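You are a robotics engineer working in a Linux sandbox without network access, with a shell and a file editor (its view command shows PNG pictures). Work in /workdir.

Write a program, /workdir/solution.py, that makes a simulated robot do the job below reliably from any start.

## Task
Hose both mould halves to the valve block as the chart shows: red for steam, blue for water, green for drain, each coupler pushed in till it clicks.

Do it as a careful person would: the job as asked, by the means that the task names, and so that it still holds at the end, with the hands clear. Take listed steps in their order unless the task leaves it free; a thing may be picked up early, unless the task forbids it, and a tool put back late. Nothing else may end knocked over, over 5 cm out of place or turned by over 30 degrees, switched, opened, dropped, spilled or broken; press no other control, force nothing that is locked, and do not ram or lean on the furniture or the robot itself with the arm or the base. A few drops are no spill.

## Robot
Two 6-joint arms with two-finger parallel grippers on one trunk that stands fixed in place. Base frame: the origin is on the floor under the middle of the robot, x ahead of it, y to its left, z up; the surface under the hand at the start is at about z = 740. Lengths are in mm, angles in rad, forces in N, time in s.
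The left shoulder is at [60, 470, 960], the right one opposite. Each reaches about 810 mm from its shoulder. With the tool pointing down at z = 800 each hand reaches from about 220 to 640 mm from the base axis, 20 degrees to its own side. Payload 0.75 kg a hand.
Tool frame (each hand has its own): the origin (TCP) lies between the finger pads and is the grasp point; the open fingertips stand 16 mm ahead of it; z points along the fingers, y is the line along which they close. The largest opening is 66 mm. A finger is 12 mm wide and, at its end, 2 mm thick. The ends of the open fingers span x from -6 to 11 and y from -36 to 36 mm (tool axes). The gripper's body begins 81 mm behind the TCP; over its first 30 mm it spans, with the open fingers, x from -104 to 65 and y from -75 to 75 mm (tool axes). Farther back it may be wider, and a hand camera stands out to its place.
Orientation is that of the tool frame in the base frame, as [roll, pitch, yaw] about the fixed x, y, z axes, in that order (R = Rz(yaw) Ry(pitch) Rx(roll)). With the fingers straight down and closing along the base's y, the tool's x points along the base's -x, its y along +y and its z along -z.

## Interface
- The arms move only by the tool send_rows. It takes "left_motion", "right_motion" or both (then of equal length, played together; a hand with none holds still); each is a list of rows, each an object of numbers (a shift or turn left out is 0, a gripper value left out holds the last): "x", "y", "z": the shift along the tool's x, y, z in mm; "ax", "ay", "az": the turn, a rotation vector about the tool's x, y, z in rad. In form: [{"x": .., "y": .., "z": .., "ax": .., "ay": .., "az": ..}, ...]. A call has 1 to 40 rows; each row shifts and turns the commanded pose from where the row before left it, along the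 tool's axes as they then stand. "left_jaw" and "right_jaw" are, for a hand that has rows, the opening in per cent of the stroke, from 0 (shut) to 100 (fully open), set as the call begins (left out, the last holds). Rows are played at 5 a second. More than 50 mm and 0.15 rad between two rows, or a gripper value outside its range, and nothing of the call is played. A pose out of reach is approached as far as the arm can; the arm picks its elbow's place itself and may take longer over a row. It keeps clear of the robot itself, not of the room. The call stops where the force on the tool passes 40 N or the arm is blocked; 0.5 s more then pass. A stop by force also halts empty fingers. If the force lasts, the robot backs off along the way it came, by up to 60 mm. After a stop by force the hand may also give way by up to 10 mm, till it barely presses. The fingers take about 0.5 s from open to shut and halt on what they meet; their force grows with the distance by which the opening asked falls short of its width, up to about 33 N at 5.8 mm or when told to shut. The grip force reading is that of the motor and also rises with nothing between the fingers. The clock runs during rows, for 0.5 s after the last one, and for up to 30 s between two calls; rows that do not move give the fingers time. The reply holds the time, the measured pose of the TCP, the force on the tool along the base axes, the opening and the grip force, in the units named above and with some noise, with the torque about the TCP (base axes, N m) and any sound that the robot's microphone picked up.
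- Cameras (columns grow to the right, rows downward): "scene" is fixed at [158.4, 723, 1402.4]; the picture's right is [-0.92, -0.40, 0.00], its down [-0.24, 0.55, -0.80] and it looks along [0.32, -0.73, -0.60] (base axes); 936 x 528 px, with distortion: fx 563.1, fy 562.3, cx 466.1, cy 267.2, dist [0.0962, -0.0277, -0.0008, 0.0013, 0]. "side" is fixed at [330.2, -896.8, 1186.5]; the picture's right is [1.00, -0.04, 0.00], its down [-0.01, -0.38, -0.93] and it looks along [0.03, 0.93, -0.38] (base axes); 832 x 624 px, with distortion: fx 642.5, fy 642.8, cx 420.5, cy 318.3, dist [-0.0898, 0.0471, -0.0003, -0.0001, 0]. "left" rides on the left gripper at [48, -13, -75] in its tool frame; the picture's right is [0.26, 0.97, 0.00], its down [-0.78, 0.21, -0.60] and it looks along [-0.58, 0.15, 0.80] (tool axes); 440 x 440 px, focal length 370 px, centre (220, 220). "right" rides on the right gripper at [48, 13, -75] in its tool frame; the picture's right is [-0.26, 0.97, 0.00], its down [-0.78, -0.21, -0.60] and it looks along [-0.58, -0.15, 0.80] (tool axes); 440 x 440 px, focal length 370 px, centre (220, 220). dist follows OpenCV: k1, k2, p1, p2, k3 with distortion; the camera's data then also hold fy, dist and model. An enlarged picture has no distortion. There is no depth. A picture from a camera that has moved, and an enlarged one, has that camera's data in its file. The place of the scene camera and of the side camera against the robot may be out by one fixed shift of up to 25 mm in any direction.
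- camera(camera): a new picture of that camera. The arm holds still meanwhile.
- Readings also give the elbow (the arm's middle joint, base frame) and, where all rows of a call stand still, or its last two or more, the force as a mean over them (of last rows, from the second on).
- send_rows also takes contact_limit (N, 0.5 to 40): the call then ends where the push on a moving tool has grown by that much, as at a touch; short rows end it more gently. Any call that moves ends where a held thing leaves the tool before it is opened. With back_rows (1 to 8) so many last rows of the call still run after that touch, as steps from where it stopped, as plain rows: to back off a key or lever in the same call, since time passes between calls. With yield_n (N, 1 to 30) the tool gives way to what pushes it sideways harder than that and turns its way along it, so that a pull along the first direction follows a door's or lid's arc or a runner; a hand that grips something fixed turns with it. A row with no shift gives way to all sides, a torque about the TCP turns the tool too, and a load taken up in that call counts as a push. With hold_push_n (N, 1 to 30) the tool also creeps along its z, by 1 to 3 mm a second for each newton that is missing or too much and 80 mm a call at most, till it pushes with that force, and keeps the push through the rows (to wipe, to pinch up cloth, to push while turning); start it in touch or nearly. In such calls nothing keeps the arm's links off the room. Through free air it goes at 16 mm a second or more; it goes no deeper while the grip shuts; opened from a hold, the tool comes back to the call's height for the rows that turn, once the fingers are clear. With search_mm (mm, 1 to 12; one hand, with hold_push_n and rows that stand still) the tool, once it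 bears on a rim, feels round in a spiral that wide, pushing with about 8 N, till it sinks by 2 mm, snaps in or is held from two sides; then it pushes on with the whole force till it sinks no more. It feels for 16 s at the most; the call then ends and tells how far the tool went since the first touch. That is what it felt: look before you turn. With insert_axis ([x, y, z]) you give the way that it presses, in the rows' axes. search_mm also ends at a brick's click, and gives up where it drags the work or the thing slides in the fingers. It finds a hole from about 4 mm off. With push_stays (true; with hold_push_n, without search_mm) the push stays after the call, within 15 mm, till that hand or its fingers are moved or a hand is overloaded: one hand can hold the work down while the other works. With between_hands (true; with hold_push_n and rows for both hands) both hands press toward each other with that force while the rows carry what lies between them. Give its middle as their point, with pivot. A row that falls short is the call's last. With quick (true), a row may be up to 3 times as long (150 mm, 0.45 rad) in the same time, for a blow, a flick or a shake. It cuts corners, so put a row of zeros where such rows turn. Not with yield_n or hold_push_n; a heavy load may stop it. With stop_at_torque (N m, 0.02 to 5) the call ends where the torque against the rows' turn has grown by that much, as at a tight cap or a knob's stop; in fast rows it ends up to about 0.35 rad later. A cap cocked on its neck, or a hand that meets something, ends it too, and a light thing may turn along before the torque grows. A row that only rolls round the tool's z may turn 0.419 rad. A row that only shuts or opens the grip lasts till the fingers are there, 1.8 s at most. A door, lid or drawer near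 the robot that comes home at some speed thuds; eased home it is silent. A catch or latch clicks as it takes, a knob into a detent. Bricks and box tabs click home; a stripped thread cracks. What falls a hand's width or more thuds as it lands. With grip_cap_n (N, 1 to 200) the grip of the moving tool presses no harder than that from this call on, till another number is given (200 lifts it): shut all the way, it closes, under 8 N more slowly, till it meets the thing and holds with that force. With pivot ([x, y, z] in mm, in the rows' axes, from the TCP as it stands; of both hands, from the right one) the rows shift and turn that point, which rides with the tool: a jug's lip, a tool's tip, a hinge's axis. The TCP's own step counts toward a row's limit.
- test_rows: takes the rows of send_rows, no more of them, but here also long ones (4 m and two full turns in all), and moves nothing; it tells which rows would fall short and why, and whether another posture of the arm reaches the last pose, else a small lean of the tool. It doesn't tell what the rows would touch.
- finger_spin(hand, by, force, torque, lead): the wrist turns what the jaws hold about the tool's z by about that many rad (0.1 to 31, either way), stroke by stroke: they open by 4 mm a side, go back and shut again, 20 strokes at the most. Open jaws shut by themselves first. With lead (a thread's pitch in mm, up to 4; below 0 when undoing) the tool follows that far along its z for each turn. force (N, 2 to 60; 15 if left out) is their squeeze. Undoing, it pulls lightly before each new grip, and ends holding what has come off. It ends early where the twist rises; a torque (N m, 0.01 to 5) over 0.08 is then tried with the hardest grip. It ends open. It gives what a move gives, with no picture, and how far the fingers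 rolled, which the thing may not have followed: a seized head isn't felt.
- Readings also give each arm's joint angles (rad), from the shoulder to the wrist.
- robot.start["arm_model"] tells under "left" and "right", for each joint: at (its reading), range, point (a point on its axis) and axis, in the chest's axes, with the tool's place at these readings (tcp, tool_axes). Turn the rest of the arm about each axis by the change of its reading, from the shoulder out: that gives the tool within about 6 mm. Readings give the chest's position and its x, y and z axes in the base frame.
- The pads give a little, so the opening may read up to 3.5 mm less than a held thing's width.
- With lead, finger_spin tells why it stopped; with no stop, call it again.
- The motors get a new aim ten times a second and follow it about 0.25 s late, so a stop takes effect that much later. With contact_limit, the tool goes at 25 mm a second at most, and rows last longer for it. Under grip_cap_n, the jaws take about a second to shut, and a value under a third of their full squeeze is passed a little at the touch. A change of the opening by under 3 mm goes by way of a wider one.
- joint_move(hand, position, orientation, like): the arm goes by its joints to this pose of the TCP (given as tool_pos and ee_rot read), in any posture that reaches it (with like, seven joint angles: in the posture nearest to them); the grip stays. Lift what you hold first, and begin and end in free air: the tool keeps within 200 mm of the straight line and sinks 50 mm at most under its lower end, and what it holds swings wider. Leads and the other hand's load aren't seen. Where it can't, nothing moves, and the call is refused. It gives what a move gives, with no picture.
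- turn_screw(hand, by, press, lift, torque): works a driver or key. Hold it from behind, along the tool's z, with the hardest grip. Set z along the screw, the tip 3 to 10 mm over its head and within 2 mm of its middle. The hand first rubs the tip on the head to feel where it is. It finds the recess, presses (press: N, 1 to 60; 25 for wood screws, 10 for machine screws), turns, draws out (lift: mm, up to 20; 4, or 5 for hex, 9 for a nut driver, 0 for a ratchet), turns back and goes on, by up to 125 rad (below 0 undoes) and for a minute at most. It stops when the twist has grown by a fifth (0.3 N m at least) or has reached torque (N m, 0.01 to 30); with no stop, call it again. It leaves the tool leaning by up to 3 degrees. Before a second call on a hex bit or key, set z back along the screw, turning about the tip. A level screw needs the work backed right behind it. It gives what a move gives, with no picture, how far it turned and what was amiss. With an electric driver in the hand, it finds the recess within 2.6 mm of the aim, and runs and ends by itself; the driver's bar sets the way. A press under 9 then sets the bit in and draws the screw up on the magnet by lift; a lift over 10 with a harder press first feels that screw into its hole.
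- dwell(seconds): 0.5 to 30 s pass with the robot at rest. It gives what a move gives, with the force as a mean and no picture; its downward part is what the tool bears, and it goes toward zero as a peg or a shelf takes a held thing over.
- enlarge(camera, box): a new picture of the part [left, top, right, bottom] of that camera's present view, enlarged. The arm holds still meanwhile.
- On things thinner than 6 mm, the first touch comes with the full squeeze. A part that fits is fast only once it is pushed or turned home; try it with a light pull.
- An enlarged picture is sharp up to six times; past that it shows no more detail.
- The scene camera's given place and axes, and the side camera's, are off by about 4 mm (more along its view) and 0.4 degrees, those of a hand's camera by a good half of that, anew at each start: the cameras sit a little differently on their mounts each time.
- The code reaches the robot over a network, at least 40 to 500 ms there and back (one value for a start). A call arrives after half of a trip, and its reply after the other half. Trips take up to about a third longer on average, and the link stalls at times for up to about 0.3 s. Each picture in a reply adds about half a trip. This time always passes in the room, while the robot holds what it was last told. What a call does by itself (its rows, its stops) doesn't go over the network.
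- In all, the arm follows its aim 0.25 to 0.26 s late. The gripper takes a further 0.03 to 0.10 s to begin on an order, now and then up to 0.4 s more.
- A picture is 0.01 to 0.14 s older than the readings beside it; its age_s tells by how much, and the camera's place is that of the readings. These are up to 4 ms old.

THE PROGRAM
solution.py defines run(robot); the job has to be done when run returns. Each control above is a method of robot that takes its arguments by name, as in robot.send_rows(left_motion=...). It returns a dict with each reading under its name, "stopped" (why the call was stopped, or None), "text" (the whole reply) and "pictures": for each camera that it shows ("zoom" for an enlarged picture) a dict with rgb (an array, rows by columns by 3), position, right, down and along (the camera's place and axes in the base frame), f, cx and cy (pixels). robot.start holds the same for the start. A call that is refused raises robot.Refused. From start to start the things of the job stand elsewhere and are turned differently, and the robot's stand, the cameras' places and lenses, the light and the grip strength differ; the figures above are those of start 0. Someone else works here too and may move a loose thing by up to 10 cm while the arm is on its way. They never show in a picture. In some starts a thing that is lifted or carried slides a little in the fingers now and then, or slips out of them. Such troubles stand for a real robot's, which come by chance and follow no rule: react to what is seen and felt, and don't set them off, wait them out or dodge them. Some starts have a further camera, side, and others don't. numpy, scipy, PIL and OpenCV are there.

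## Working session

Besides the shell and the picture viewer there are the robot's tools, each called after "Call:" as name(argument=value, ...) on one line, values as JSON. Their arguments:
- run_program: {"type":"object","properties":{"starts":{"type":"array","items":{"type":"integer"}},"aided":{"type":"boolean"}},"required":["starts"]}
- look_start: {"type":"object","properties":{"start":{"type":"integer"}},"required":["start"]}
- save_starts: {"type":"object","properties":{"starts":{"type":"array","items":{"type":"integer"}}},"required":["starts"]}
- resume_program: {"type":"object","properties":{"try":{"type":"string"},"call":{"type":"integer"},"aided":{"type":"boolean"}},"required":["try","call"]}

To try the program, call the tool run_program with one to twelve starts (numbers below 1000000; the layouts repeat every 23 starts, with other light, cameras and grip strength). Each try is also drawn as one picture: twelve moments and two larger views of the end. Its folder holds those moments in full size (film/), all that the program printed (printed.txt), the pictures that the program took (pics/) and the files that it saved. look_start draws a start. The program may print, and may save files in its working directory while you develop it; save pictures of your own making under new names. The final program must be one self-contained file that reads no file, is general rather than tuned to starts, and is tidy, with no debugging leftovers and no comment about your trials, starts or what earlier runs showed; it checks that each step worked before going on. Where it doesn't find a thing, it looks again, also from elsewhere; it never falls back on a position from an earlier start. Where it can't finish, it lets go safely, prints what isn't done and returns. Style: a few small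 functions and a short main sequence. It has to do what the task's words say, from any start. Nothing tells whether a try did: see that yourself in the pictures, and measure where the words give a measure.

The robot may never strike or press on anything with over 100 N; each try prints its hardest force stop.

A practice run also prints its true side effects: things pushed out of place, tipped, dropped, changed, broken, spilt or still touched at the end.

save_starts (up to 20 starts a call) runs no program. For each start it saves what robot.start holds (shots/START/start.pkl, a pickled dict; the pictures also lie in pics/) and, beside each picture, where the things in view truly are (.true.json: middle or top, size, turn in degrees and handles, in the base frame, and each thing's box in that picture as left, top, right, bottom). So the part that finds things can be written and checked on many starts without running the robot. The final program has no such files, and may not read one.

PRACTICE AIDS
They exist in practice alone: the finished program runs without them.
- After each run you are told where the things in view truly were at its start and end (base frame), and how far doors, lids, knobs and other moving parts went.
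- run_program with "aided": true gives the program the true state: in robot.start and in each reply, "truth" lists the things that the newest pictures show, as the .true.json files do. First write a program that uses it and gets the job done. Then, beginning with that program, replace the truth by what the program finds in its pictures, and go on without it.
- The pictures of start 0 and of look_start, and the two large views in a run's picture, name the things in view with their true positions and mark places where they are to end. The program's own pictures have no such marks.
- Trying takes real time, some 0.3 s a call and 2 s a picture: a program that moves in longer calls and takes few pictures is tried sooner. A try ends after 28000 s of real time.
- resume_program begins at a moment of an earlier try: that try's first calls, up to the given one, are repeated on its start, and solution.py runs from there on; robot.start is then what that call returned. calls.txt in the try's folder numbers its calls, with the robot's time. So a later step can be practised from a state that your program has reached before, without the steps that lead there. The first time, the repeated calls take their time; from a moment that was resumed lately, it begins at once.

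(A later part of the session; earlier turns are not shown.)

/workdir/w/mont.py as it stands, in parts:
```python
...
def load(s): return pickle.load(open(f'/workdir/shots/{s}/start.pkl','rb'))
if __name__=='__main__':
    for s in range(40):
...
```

View /workdir/w/m0.jpg

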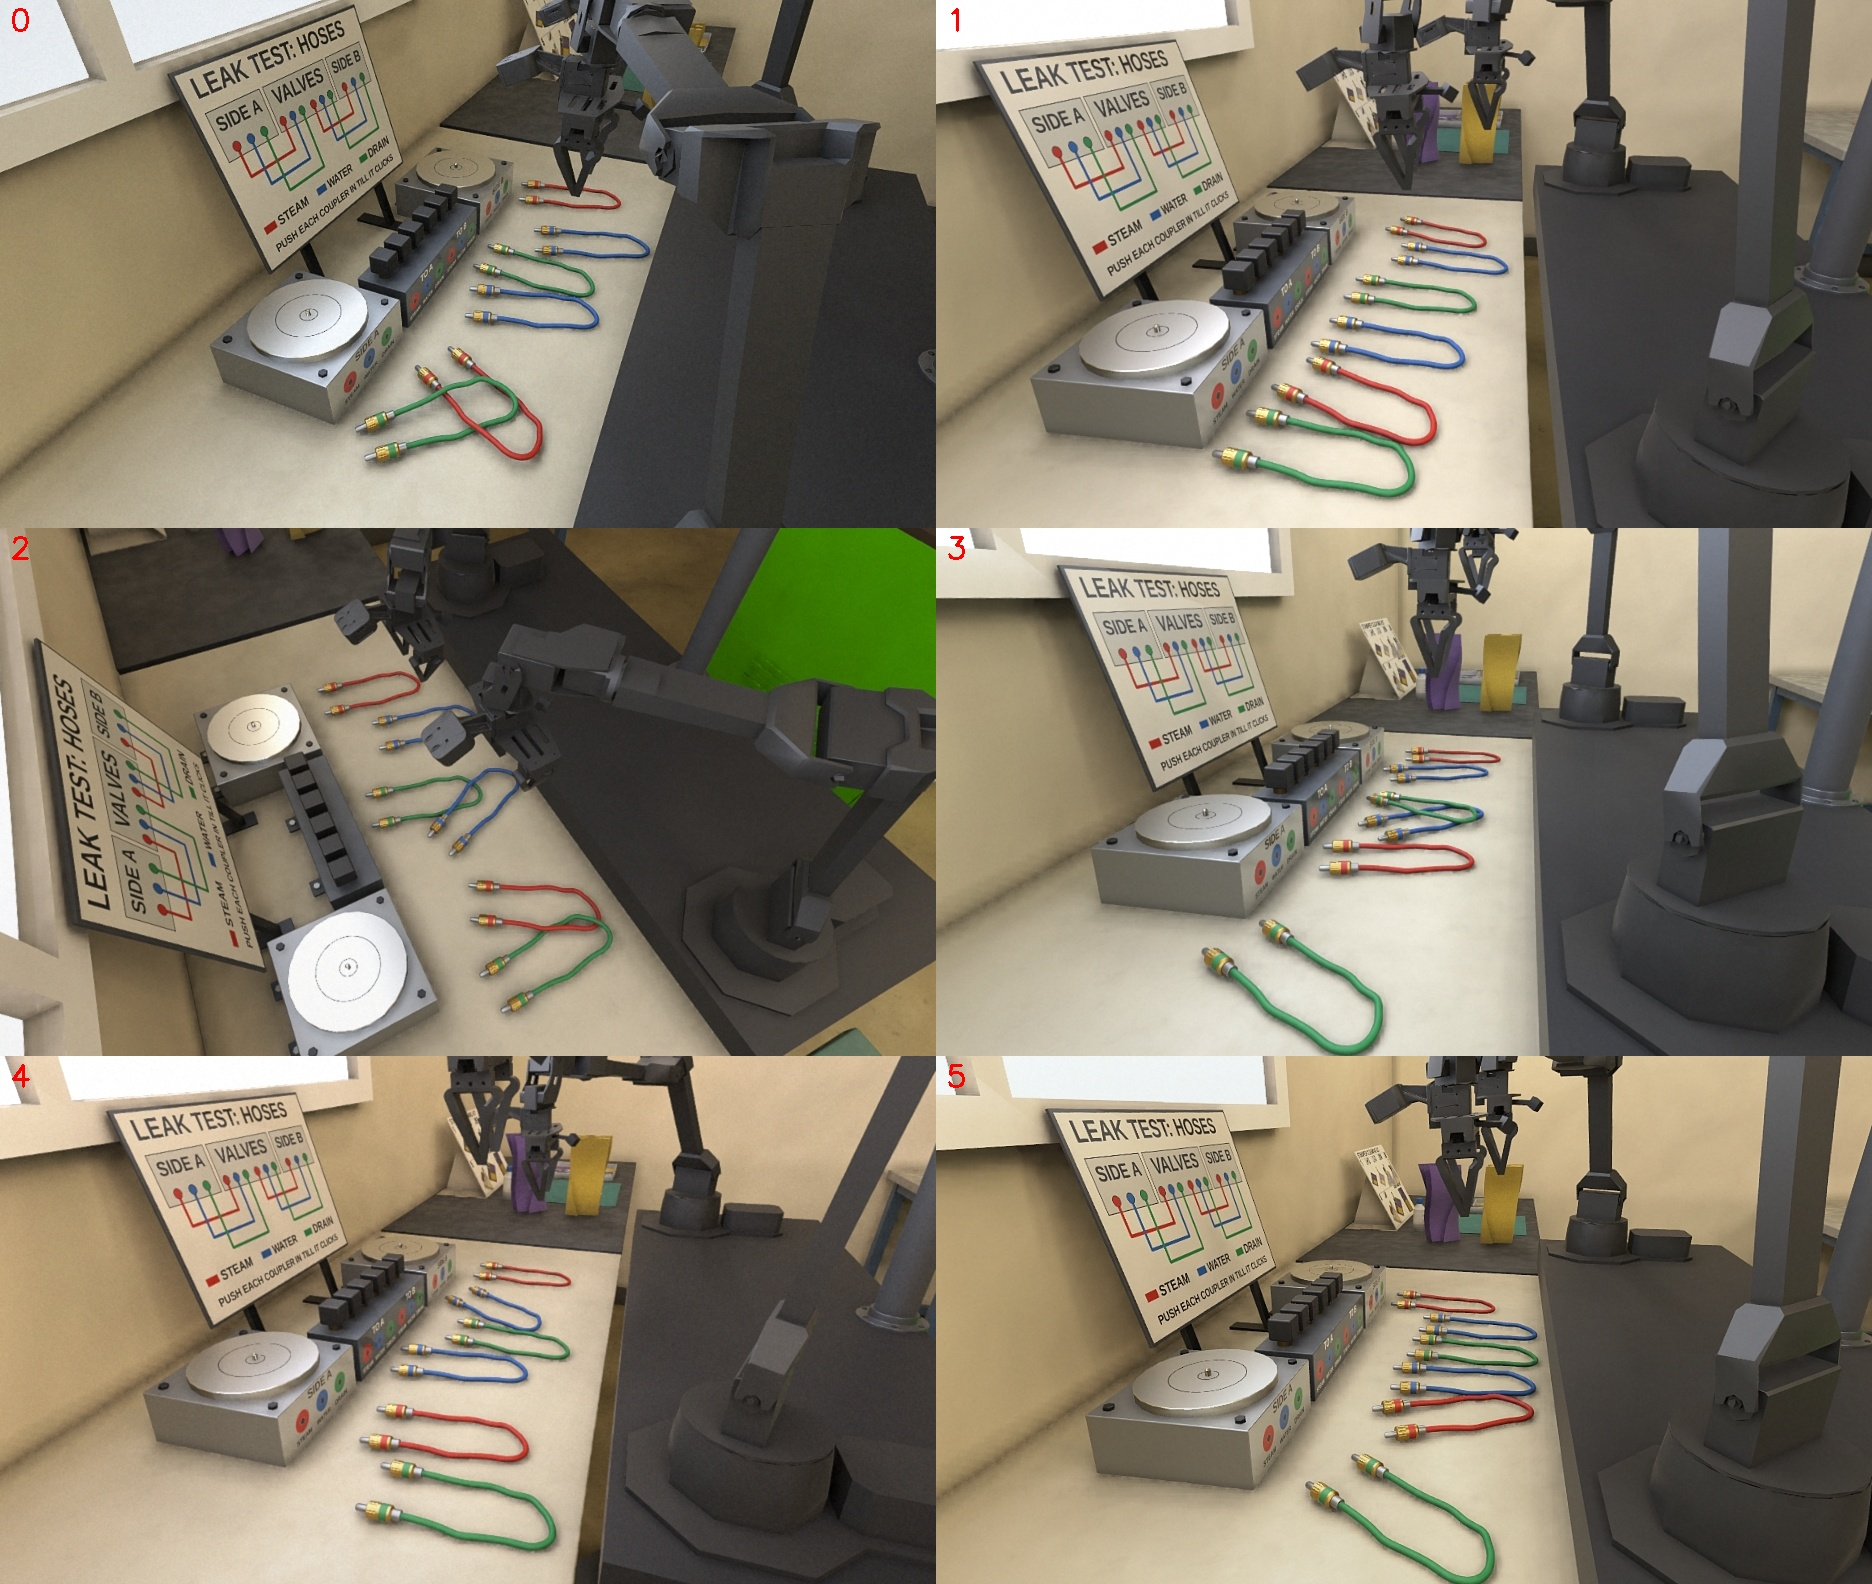

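View /workdir/w/m6.jpg

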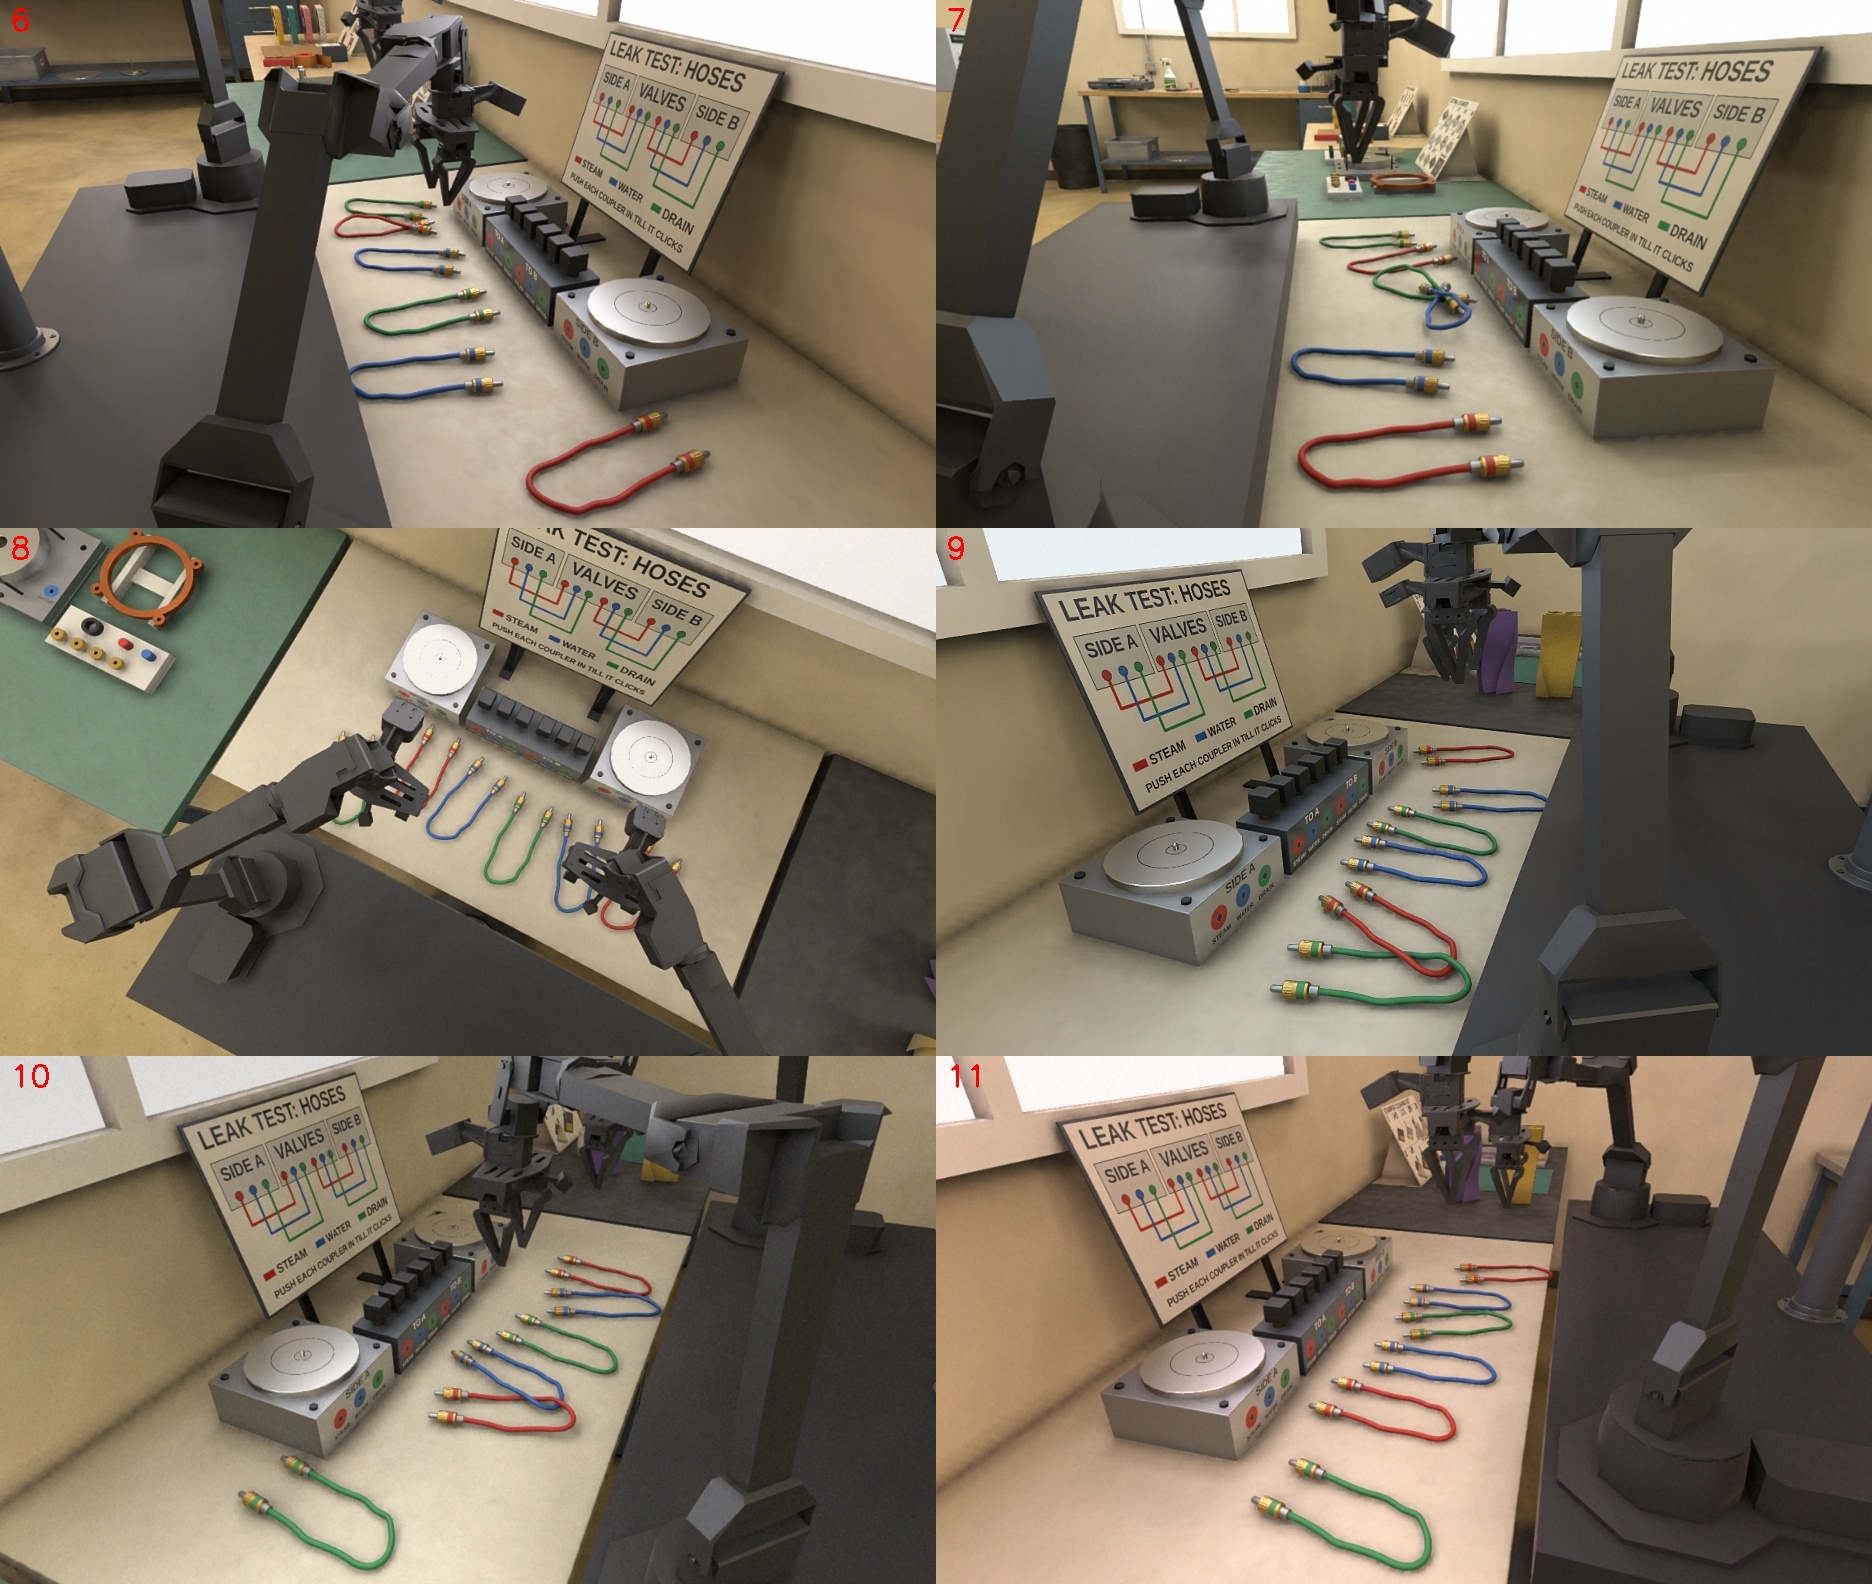

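```bash
cd /workdir; cat > w/lay.py <<'EOF'
import json, numpy as np, cv2, glob
ims=[]
for s in range(24):
    T={}
    for f in glob.glob(f'shots/{s}/pics/*.true.json'):
        for t in json.load(open(f))['things']:
            T[(t['name'],tuple(t['centre']))]=t
    im=np.full((260,620,3),255,np.uint8)
    P=lambda p:(int(310-p[1]*.55),int(250-(p[0]-150)*.55))
    for x in (200,300,400,500): cv2.line(im,P((x,-560)),P((x,560)),(220,220,220))
    for y in range(-500,501,100): cv2.line(im,P((150,y)),P((600,y)),(220,220,220) if y else (150,150,150))
    n=0
    for (nm,c),t in T.items():
        col={'red':(0,0,255),'blu':(255,0,0),'gre':(0,160,0)}.get(nm[:3],(0,0,0))
        if 'hose' in nm and 'corners' in t:
            cv2.polylines(im,[np.array([P(p) for p in t['corners']])],True,col,1)
        elif 'coupler' in nm:
            a=np.radians(t['yaw']+90); d=np.array([np.cos(a),np.sin(a),0])*27
            cv2.line(im,P(np.array(c)-d),P(np.array(c)+d),col,5); n+=1
            if c[2]>751 or t['tilt']<86: cv2.putText(im,f"{c[2]:.0f}/{t['tilt']}",P(np.array(c)+d*1.5),0,.35,col)
        else: print(s,t)
    cv2.putText(im,f'{s} n={n}',(5,20),0,.6,(0,0,0))
    cv2.rectangle(im,(0,0),(619,259),(0,0,0))
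    ims.append(im)
cv2.imwrite('w/lay.png',np.vstack([np.hstack(ims[i:i+3]) for i in range(0,24,3)]))
EOF
python3 w/lay.py
```

```text
(no output)
```

View /workdir/w/lay.png

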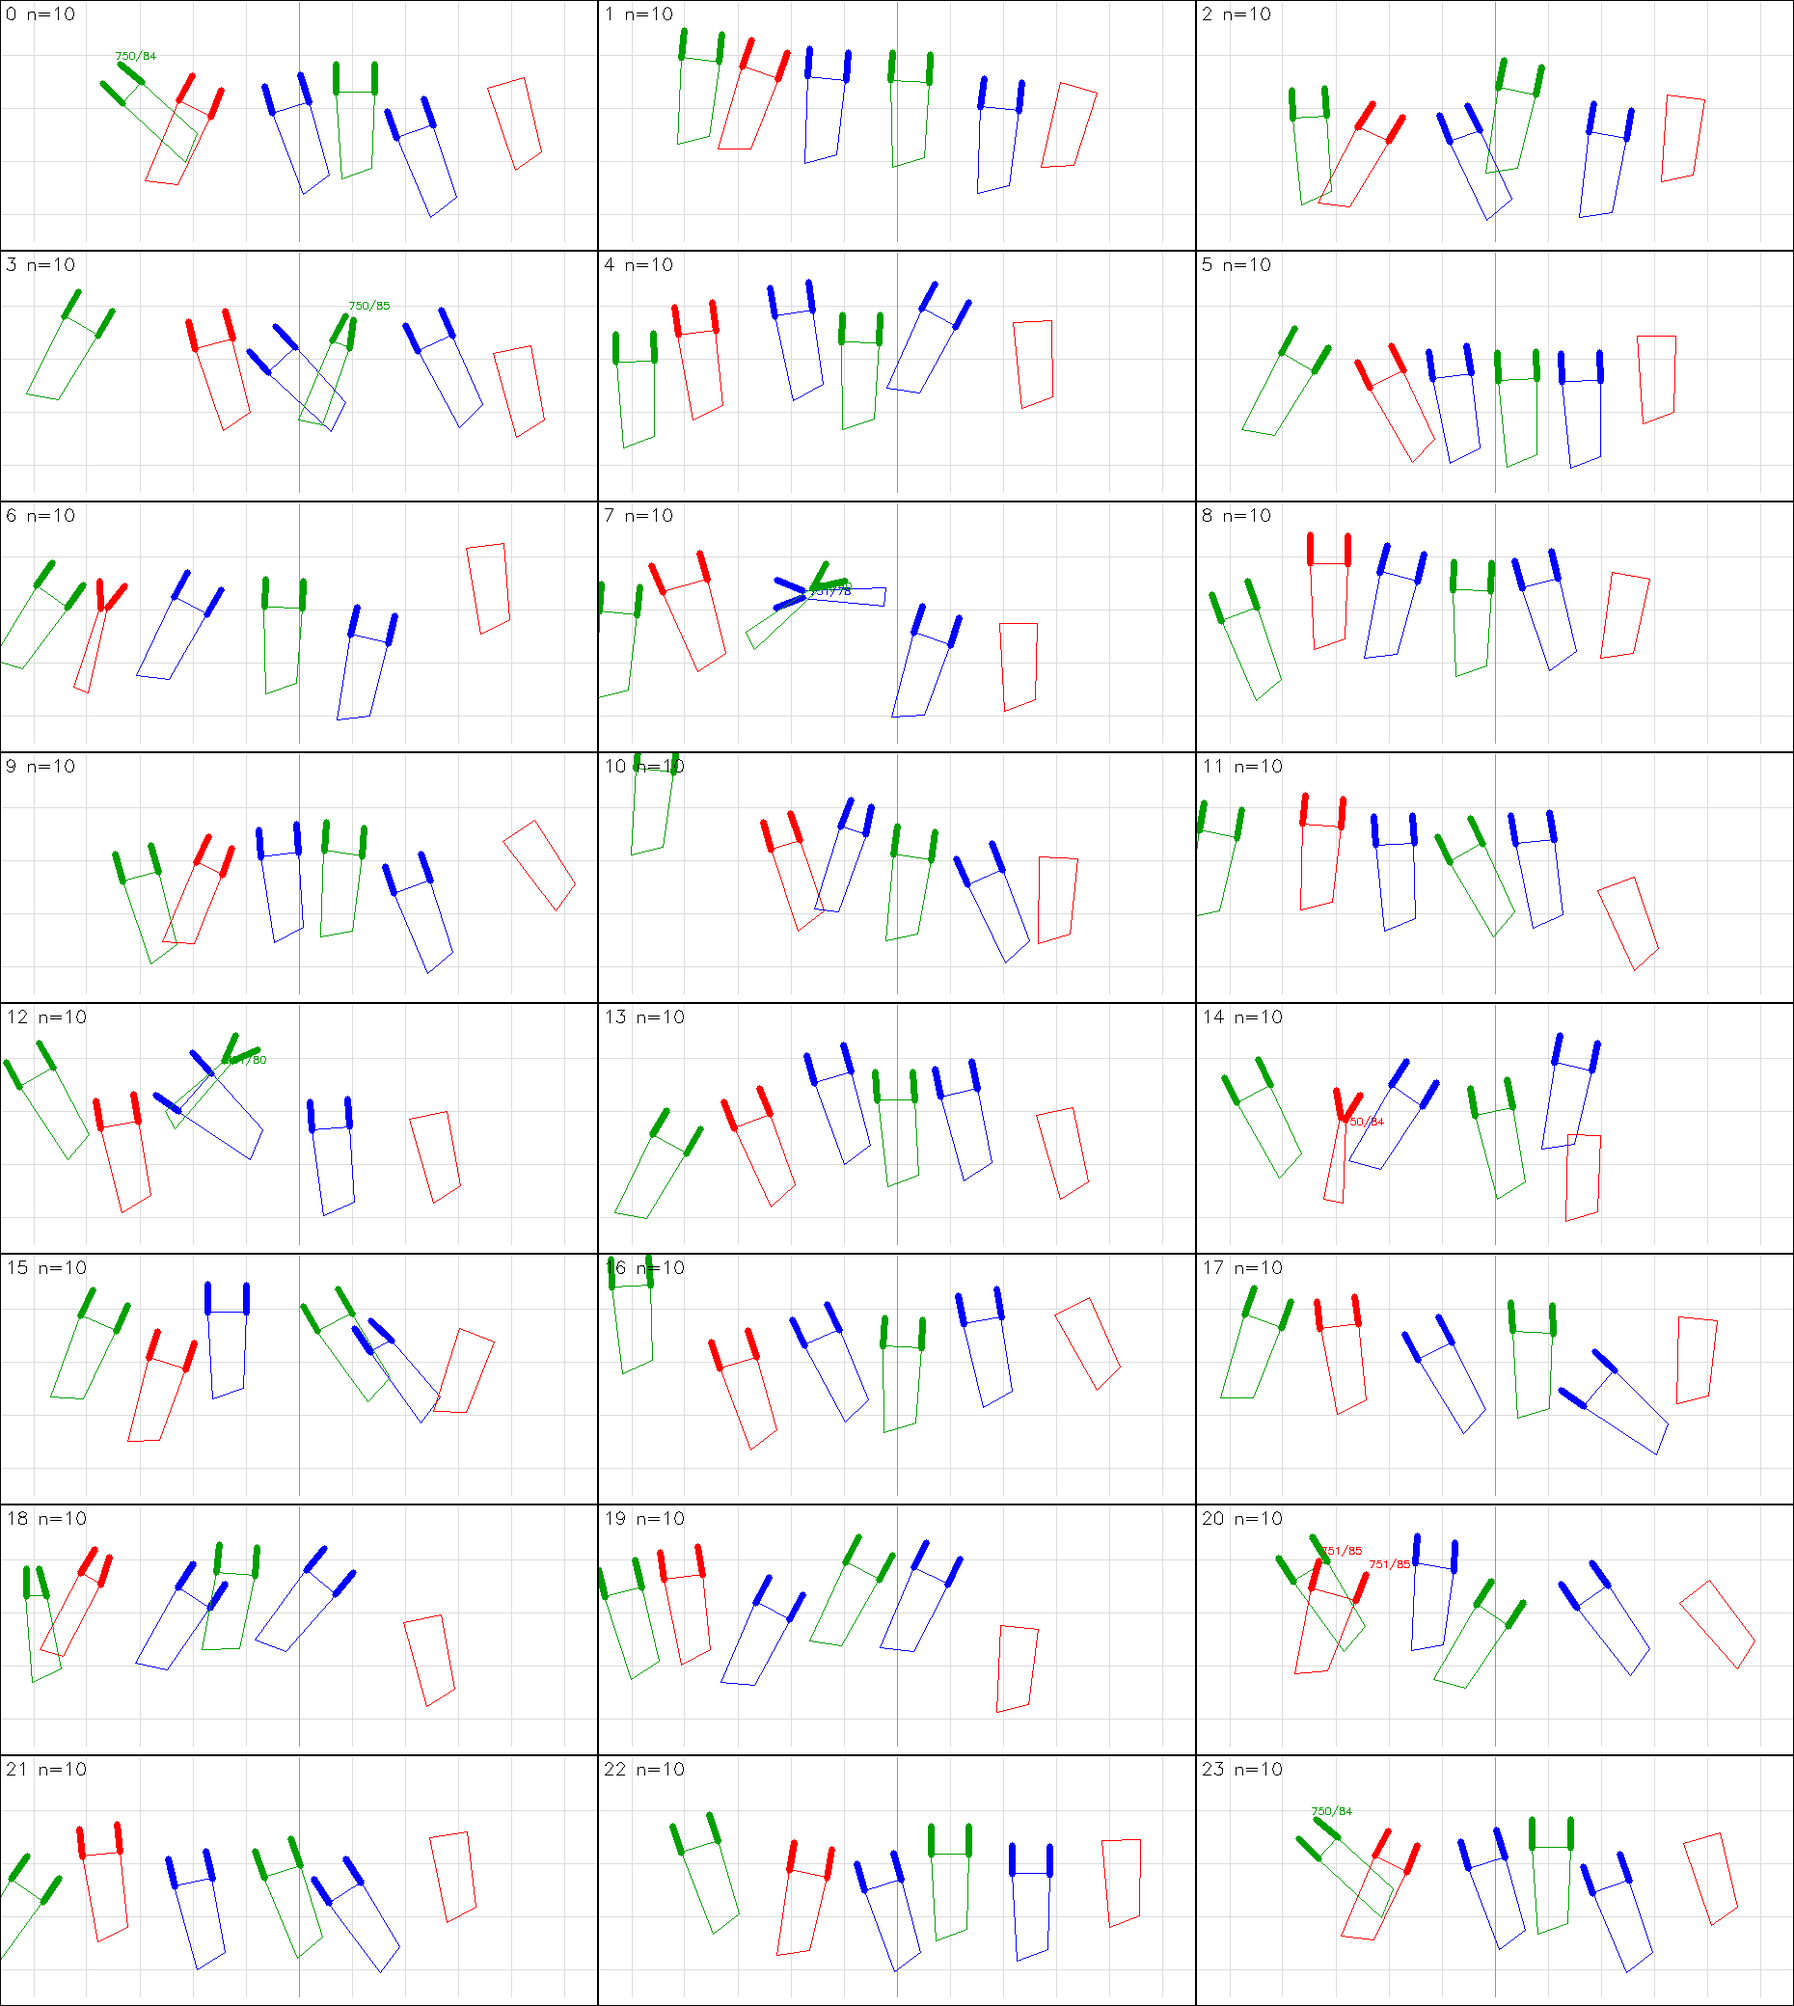

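```bash
cd /workdir; cat > w/base.py <<'EOF'
import numpy as np, cv2, pickle
from scipy.spatial.transform import Rotation as Rot
np.set_printoptions(precision=2, suppress=True, linewidth=200)
def down(yaw=0., pitch=0.):
    return (Rot.from_euler('z', yaw) * Rot.from_euler('y', -pitch)).as_matrix() @ np.diag([-1., 1, -1])
class Arm:
    def __init__(s, robot, side):
        s.robot, s.side = robot, side
        s.take(robot.start); s.cp, s.cR = s.p.copy(), s.R.copy()
    def take(s, r):
        s.r = r
        s.p = np.array(r[s.side + '_tool_pos'], float); s.R = Rot.from_euler('xyz', r[s.side + '_ee_rot']).as_matrix()
    def rows(s, p, R, step=40., turn=.12):
        rv = Rot.from_matrix(s.cR.T @ R).as_rotvec()
        n = int(max(1, np.ceil(np.linalg.norm(p - s.cp) / step), np.ceil(np.linalg.norm(rv) / turn)))
        out = []; Rk = s.cR; d = (p - s.cp) / n
        for k in range(n):
            out.append(dict(zip(('x', 'y', 'z', 'ax', 'ay', 'az'), map(float, [*(Rk.T @ d), *(rv / n)]))))
            Rk = Rk @ Rot.from_rotvec(rv / n).as_matrix()
        return out
    def go(s, p, R=None, jaw=None, step=40., still=0, **kw):
        p = np.array(p, float); R = s.cR if R is None else R
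        a = {s.side + '_motion': s.rows(p, R, step) + [dict(x=0.)] * still}
        if jaw is not None: a[s.side + '_jaw'] = jaw
        r = s.robot.send_rows(**a, **kw); s.cp, s.cR = p, R; s.take(r); s.show()
        return r
    def show(s):
        r = s.r
        print(s.side, 't', r['t'], 'cmd', s.cp, 'err', s.p - s.cp, 'rot', np.degrees(Rot.from_matrix(s.R @ s.cR.T).as_rotvec()), 'F', r[s.side + '_force'], 'w', r[s.side + '_width'], r[s.side + '_gripper_force'], r['stopped'], list(r.get('pictures', {})), r.get('sound'))
EOF
cat w/base.py > solution.py; cat >> solution.py <<'EOF'
def run(robot):
    L, Rr = Arm(robot, 'left'), Arm(robot, 'right')
    log = []
    def shot(a):
        r = robot.camera(camera=a.side); log.append(r); return r
    r = Rr.go([300, -350, 1000], down()); print(r['text']); print(r.keys())
    r = L.go([330, 200, 1000], down()); r = shot(L); print(r['text']); print(r.keys())
    L.go(L.cp, still=3)
    L.go(L.cp, still=3)
    L.go([400, 230, 880], down(0, .3)); shot(L)
    L.go([450, 230, 820], down(0, .4)); shot(L)
    L.go([450, 140, 820], down(0, .4)); shot(L)
    L.go([450, 50, 820], down(0, .4)); shot(L)
    L.go([450, -50, 820], down(0, .4)); shot(L)
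    L.go([400, 0, 900], down(0, .4)); shot(L)
    L.go([416, 57, 830], down(.3, .0)); shot(L)
    r = robot.enlarge(camera='left', box=[130, 130, 310, 310]); log.append(r); print(r['text']); print({k: (v if k != 'rgb' else v.shape) for k, v in r['pictures']['zoom'].items()})
    L.go([416, 57, 790], down(.3, .0)); shot(L)
    r = robot.enlarge(camera='left', box=[110, 80, 330, 300]); log.append(r)
    L.go([300, 350, 1000], down())
    Rr.go([400, -230, 880], down(0, .3)); shot(Rr)
    Rr.go([450, -230, 820], down(0, .4)); shot(Rr)
    Rr.go([450, -140, 820], down(0, .4)); shot(Rr)
    Rr.go([300, -350, 1000], down())
    log.append(robot.camera(camera='scene'))
    log.append(robot.enlarge(camera='scene', box=[200, 150, 620, 470]))
    pickle.dump(log, open('log.pkl', 'wb'))
EOF
```

```text
(no output)
```

Call:
run_program(starts=[0], aided=true)

```text
start 0: the program ran to its end; ended at 26 s after 33 calls; force stops 0; side effects: none; picture: runs/003_start0/film.png
truly, at the start (base frame, mm): green hose middle [367.0, 251.0, 752.0]; green coupler middle [428.0, 351.0, 749.0], turned -47.0 degrees; green coupler middle [466.0, 316.0, 750.0], turned -40.0 degrees; red hose middle [320.0, 234.0, 749.0]; red coupler middle [438.0, 214.0, 750.0], turned -117.0 degrees; red coupler middle [409.0, 156.0, 749.0], turned -112.0 degrees; blue hose middle [317.0, -11.0, 745.0]; blue coupler middle [416.0, 57.0, 749.0], turned -73.0 degrees; blue coupler middle [437.0, -11.0, 749.0], turned -73.0 degrees; green hose middle [342.0, -106.0, 745.0]; green coupler middle [457.0, -70.0, 749.0], turned -90.0 degrees; green coupler middle [457.0, -142.0, 749.0], turned -90.0 degrees; blue hose middle [273.0, -248.0, 745.0]; blue coupler middle [369.0,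 -176.0, 749.0], turned -70.0 degrees; blue coupler middle [393.0, -244.0, 749.0], turned -70.0 degrees; red hose middle [362.0, -413.0, 745.0]
truly, at the end (base frame, mm): green hose middle [367.0, 251.0, 752.0]; green coupler middle [428.0, 351.0, 749.0], turned -47.0 degrees; green coupler middle [466.0, 316.0, 750.0], turned -40.0 degrees; red hose middle [320.0, 234.0, 749.0]; red coupler middle [438.0, 214.0, 750.0], turned -117.0 degrees; red coupler middle [409.0, 156.0, 749.0], turned -112.0 degrees; blue hose middle [317.0, -11.0, 745.0]; blue coupler middle [416.0, 57.0, 749.0], turned -73.0 degrees; blue coupler middle [437.0, -11.0, 749.0], turned -73.0 degrees; green hose middle [342.0, -106.0, 745.0]; green coupler middle [457.0, -70.0, 749.0], turned -90.0 degrees; green coupler middle [457.0, -142.0, 749.0], turned -90.0 degrees; blue hose middle [273.0, -248.0, 745.0]; blue coupler middle [369.0, -176.0, 749.0], turned -70.0 degrees; blue coupler middle [393.0, -244.0, 749.0], turned -70.0 degrees; red hose middle [362.0, -413.0, 745.0]
'right_force', 'right_moment', 'right_width', 'right_gripper_force', 'right_joint angles', 'right_elbow', "right joints allow a turn about the tool's z of", 'chest position', 'chest axes', 'truth', 'pictures'])
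left t 3.0 cmd [ 330.  200. 1000.] err [ 2.3 -3.8 -2.3] rot [0.21 0.4  0.21] F [6.6, -6.8, 2.0] w 66.0 0.1 None [] None
taken
dict_keys(['stopped', 'text', 'taken', 'truth', 'pictures'])
left t 4.5 cmd [ 330.  200. 1000.] err [ 1.8 -3.6 -2.6] rot [0.09 0.4  0.09] F [5.8, -6.1, 1.1] w 66.0 0.1 None [] None
left t 5.9 cmd [ 330.  200. 1000.] err [ 1.7 -3.3 -2.7] rot [0.09 0.4  0.09] F [4.7, -5.1, 0.3] w 66.0 0.1 None [] None
left t 7.5 cmd [400. 230. 880.] err [-0.9 -6.1  3.5] rot [-1.13 -0.11 -0.44] F [1.4, -0.6, 3.1] w 66.0 0.0 None [] None
left t 8.6 cmd [450. 230. 820.] err [-6.4  0.3 -1. ] rot [-0.19  0.8  -0.04] F [-5.8, 3.9, 2.7] w 66.0 0.1 None [] None
left t 9.9 cmd [450. 140. 820.] err [-3.   2.8  0.6] rot [-0.08  0.4  -0.36] F [-5.2, 6.6, 1.9] w 66.0 0.0 None [] None
left t 11.3 cmd [450.  50. 820.] err [-2.2  3.2  0.8] rot [ 0.09  0.4  -0.29] F [-6.4, 8.7, 1.5] w 66.0 0.1 None [] None
left t 12.6 cmd [450. -50. 820.] err [0.3 6.  1. ] rot [0.19 0.4  0.11] F [-7.7, 13.4, 2.4] w 66.0 0.1 None [] None
left t 13.9 cmd [400.   0. 900.] err [  2.8   0.6 -10.6] rot [0.72 0.74 0.09] F [8.5, -12.3, 0.5] w 66.0 0.0 None [] None
left t 15.7 cmd [416.  57. 830.] err [ 0.8 -0.9  4.6] rot [-0.5  -0.04 -0.08] F [-3.2, 3.7, 1.4] w 66.0 0.1 None [] None
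2.44 times; it has an f, cx and cy of its own
{'position': array([374. ,  31.6, 909.3]), 'right': array([-0.53,  0.85, -0.  ]), 'down': array([0.68, 0.43, 0.59]), 'along': array([ 0.5 ,  0.31, -0.81]), 'f': 905.1, 'cx': 220.0, 'cy': 220.0, 'age_s': 0.133, 'rgb': (440, 440, 3)}
left t 16.7 cmd [416.  57. 790.] err [ 1.8 -2.2  7.2] rot [-0.39 -0.    0.03] F [1.2, -1.8, 1.9] w 66.0 0.0 None [] None
left t 19.5 cmd [ 300.  350. 1000.] err [ 2.6 -2.7 -2.7] rot [-0.89  0.4   0.21] F [6.2, -3.0, 1.7] w 66.0 0.1 None [] None
right t 21.1 cmd [ 400. -230.  880.] err [-1.7 -5.7  3.8] rot [ 0.03  0.52 -0.31] F [-5.1, -5.0, 0.3] w 66.0 0.1 None [] None
right t 22.2 cmd [ 450. -230.  820.] err [-3.6 -1.4  5.7] rot [0.08 0.74 0.13] F [-5.8, -4.4, 1.9] w 66.0 0.1 None [] None
right t 23.6 cmd [ 450. -140.  820.] err [-0.1 -2.2  1.6] rot [-0.09  0.34  0.29] F [-5.0, -6.7, 1.0] w 66.0 0.0 None [] None
right t 25.9 cmd [ 300. -350. 1000.] err [ 2.9  3.9 -0.7] rot [ 0.38 -0.23 -0.09] F [4.8, 4.3, 1.6] w 66.0 0.1 None [] None
```

```bash
cd /workdir; ls runs/003_start0 runs/003_start0/pics; head -c 2500 runs/003_start0/printed.txt; cat runs/003_start0/calls.txt | head -20
cat > w/sheet.py <<'EOF'
import sys, glob, cv2, numpy as np, os
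def sheet(files, out, cols=4, size=440):
    ims=[]
    for f in files:
        im=cv2.imread(f) if isinstance(f,str) else f
        s=size/max(im.shape[:2]); im=cv2.resize(im,None,fx=s,fy=s,interpolation=cv2.INTER_CUBIC if s>1 else cv2.INTER_AREA)
        b=np.zeros((size,size,3),np.uint8); b[:im.shape[0],:im.shape[1]]=im[:size,:size]
        if isinstance(f,str): cv2.putText(b,os.path.basename(f)[:-4],(5,15),0,.5,(255,0,255),1)
        ims.append(b)
    while len(ims)%cols: ims.append(np.zeros_like(ims[0]))
    cv2.imwrite(out,np.vstack([np.hstack(ims[i:i+cols]) for i in range(0,len(ims),cols)]))
if __name__=='__main__':
    sheet(sys.argv[4:],sys.argv[1],int(sys.argv[2]),int(sys.argv[3]))
EOF
python3 w/sheet.py w/a.jpg 4 440 $(ls runs/003_start0/pics/*.png | grep -v 000_)
```

```text
runs/003_start0:
calls.txt
film
film.png
log.pkl
pics
printed.txt
solution.py

runs/003_start0/pics:
000_left.json
000_left.png
000_right.json
000_right.png
000_scene.json
000_scene.png
000_side.json
000_side.png
003_left.json
003_left.png
008_left.json
008_left.png
010_left.json
010_left.png
012_left.json
012_left.png
015_left.json
015_left.png
017_left.json
017_left.png
019_left.json
019_left.png
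021_left.json
021_left.png
022_zoom.json
022_zoom.png
025_left.json
025_left.png
026_zoom.json
026_zoom.png
029_right.json
029_right.png
032_right.json
032_right.png
034_right.json
034_right.png
036_scene.json
036_scene.png
037_zoom.json
037_zoom.png
right t 1.6 cmd [ 300. -350. 1000.] err [0.9 2.5 0. ] rot [0.09 0.29 0.03] F [5.4, 2.8, 2.2] w 66.0 0.2 None [] None
t: 1.6
left_tool_pos: [276.9, 83.6, 1062.6]
left_ee_rot: [3.124, -0.012, 3.138]
left_force: [1.8, -4.5, 3.0]
left_moment: [0.11, 0.02, 0.02]
left_width: 66.0
left_gripper_force: 0.0
left_joint angles: [1.058, 0.314, 0.0, 1.138, 0.002, 1.71, 1.054]
left_elbow: [133.1, 339.9, 1226.9]
right_tool_pos: [300.9, -347.5, 1000.0]
right_ee_rot: [3.14, -0.005, -3.141]
right_force: [5.4, 2.8, 2.2]
right_moment: [-0.08, 0.04, -0.08]
right_width: 66.0
right_gripper_force: 0.2
right_joint angles: [0.468, -0.267, 0.0, 2.056, 0.003, 1.356, 0.466]
right_elbow: [41.1, -480.0, 1265.1]
right joints allow a turn about the tool's z of: [2.443, -3.491]
chest position: [0.1, -0.0, 960.0]
chest axes: [[1.0, 0.0, 0.0], [0.0, 1.0, 0.0], [0.0, 0.0, 1.0]]
dict_keys(['stopped', 'text', 't', 'left_tool_pos', 'left_ee_rot', 'left_force', 'left_moment', 'left_width', 'left_gripper_force', 'left_joint angles', 'left_elbow', 'right_tool_pos', 'right_ee_rot', 'right_force', 'right_moment', 'right_width', 'right_gripper_force', 'right_joint angles', 'right_elbow', "right joints allow a turn about the tool's z of", 'chest position', 'chest axes', 'truth', 'pictures'])
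left t 3.0 cmd [ 330.  200. 1000.] err [ 2.3 -3.8 -2.3] rot [0.21 0.4  0.21] F [6.6, -6.8, 2.0] w 66.0 0.1 None [] None
taken
dict_keys(['stopped', 'text', 'taken', 'truth', 'pictures'])
left t 4.5 cmd [ 330.  200. 1000.] err [ 1.8 -3.6 -2.6] rot [0.09 0.4  0.09] F [5.8, -6.1, 1.1] w 66.0 0.1 None [] None
left t 5.9 cmd [ 330.  200. 1000.] err [ 1.7 -3.3 -2.7] rot [0.09 0.4  0.09] F [4.7, -5.1, 0.3] w 66.0 0.1 None [] None
left t 7.5 cmd [400. 230. 880.] err [-0.9 -6.1  3.5] rot [-1.13 -0.11 -0.44] F [1.4, -0.6, 3.1] w 66.0 0.0 None [] None
left t 8.6 cmd [450. 230. 820.] err [-6.4  0.3 -1. ] rot [-0.19  0.8  -0.04] F [-5.8, 3.9, 2.7] w 66.0 0.1 None [] None
left t 9.9 cmd [450. 140. 820.] err [-3.   2.8  0.6] rot [-0.08  0.4  -0.36] F [-5.2, 6.6, 1.9] w 66.0 0.0 None [] None
left t 11.3 cmd [450.  50. 820.] err [-2.2  3.2  0.8] rot [ 0.09  0.4  -0.29] F [-6.4, 8.7, 1.5] w 66.0 0.1 None [] None
left t 12.6 cmd [450. -50. 820.] err [0.3 6.  1. ] rot [0.19 0.4  0.11] F [-7.7, 13.4, 2.4] w 66.0 0.1 None [] None
left t 13.9 cmd [400.   0. 900.] err [  2.8   0.6 -10.6] rot [0.72 0.74 0.09] F [8.5, -12.3, 0.5] w 66.0 0.0 None [] None
left t 15.7 cmd [416.  57. 830.] err [ 0.8 -0.9  4.6] rot [-0.5  -0.04 -0.08] F [-3.2, 3.1 1.6 s send_rows
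2 3.0 s send_rows
3 3.1 s camera
4 4.5 s send_rows
5 5.9 s send_rows
6 7.5 s send_rows
7 7.6 s camera
8 8.6 s send_rows
9 8.7 s camera
10 9.9 s send_rows
11 10.0 s camera
12 11.3 s send_rows
13 11.3 s camera
14 12.6 s send_rows
15 12.7 s camera
16 13.9 s send_rows
17 14.0 s camera
18 15.7 s send_rows
19 15.8 s camera
20 15.9 s enlarge
```

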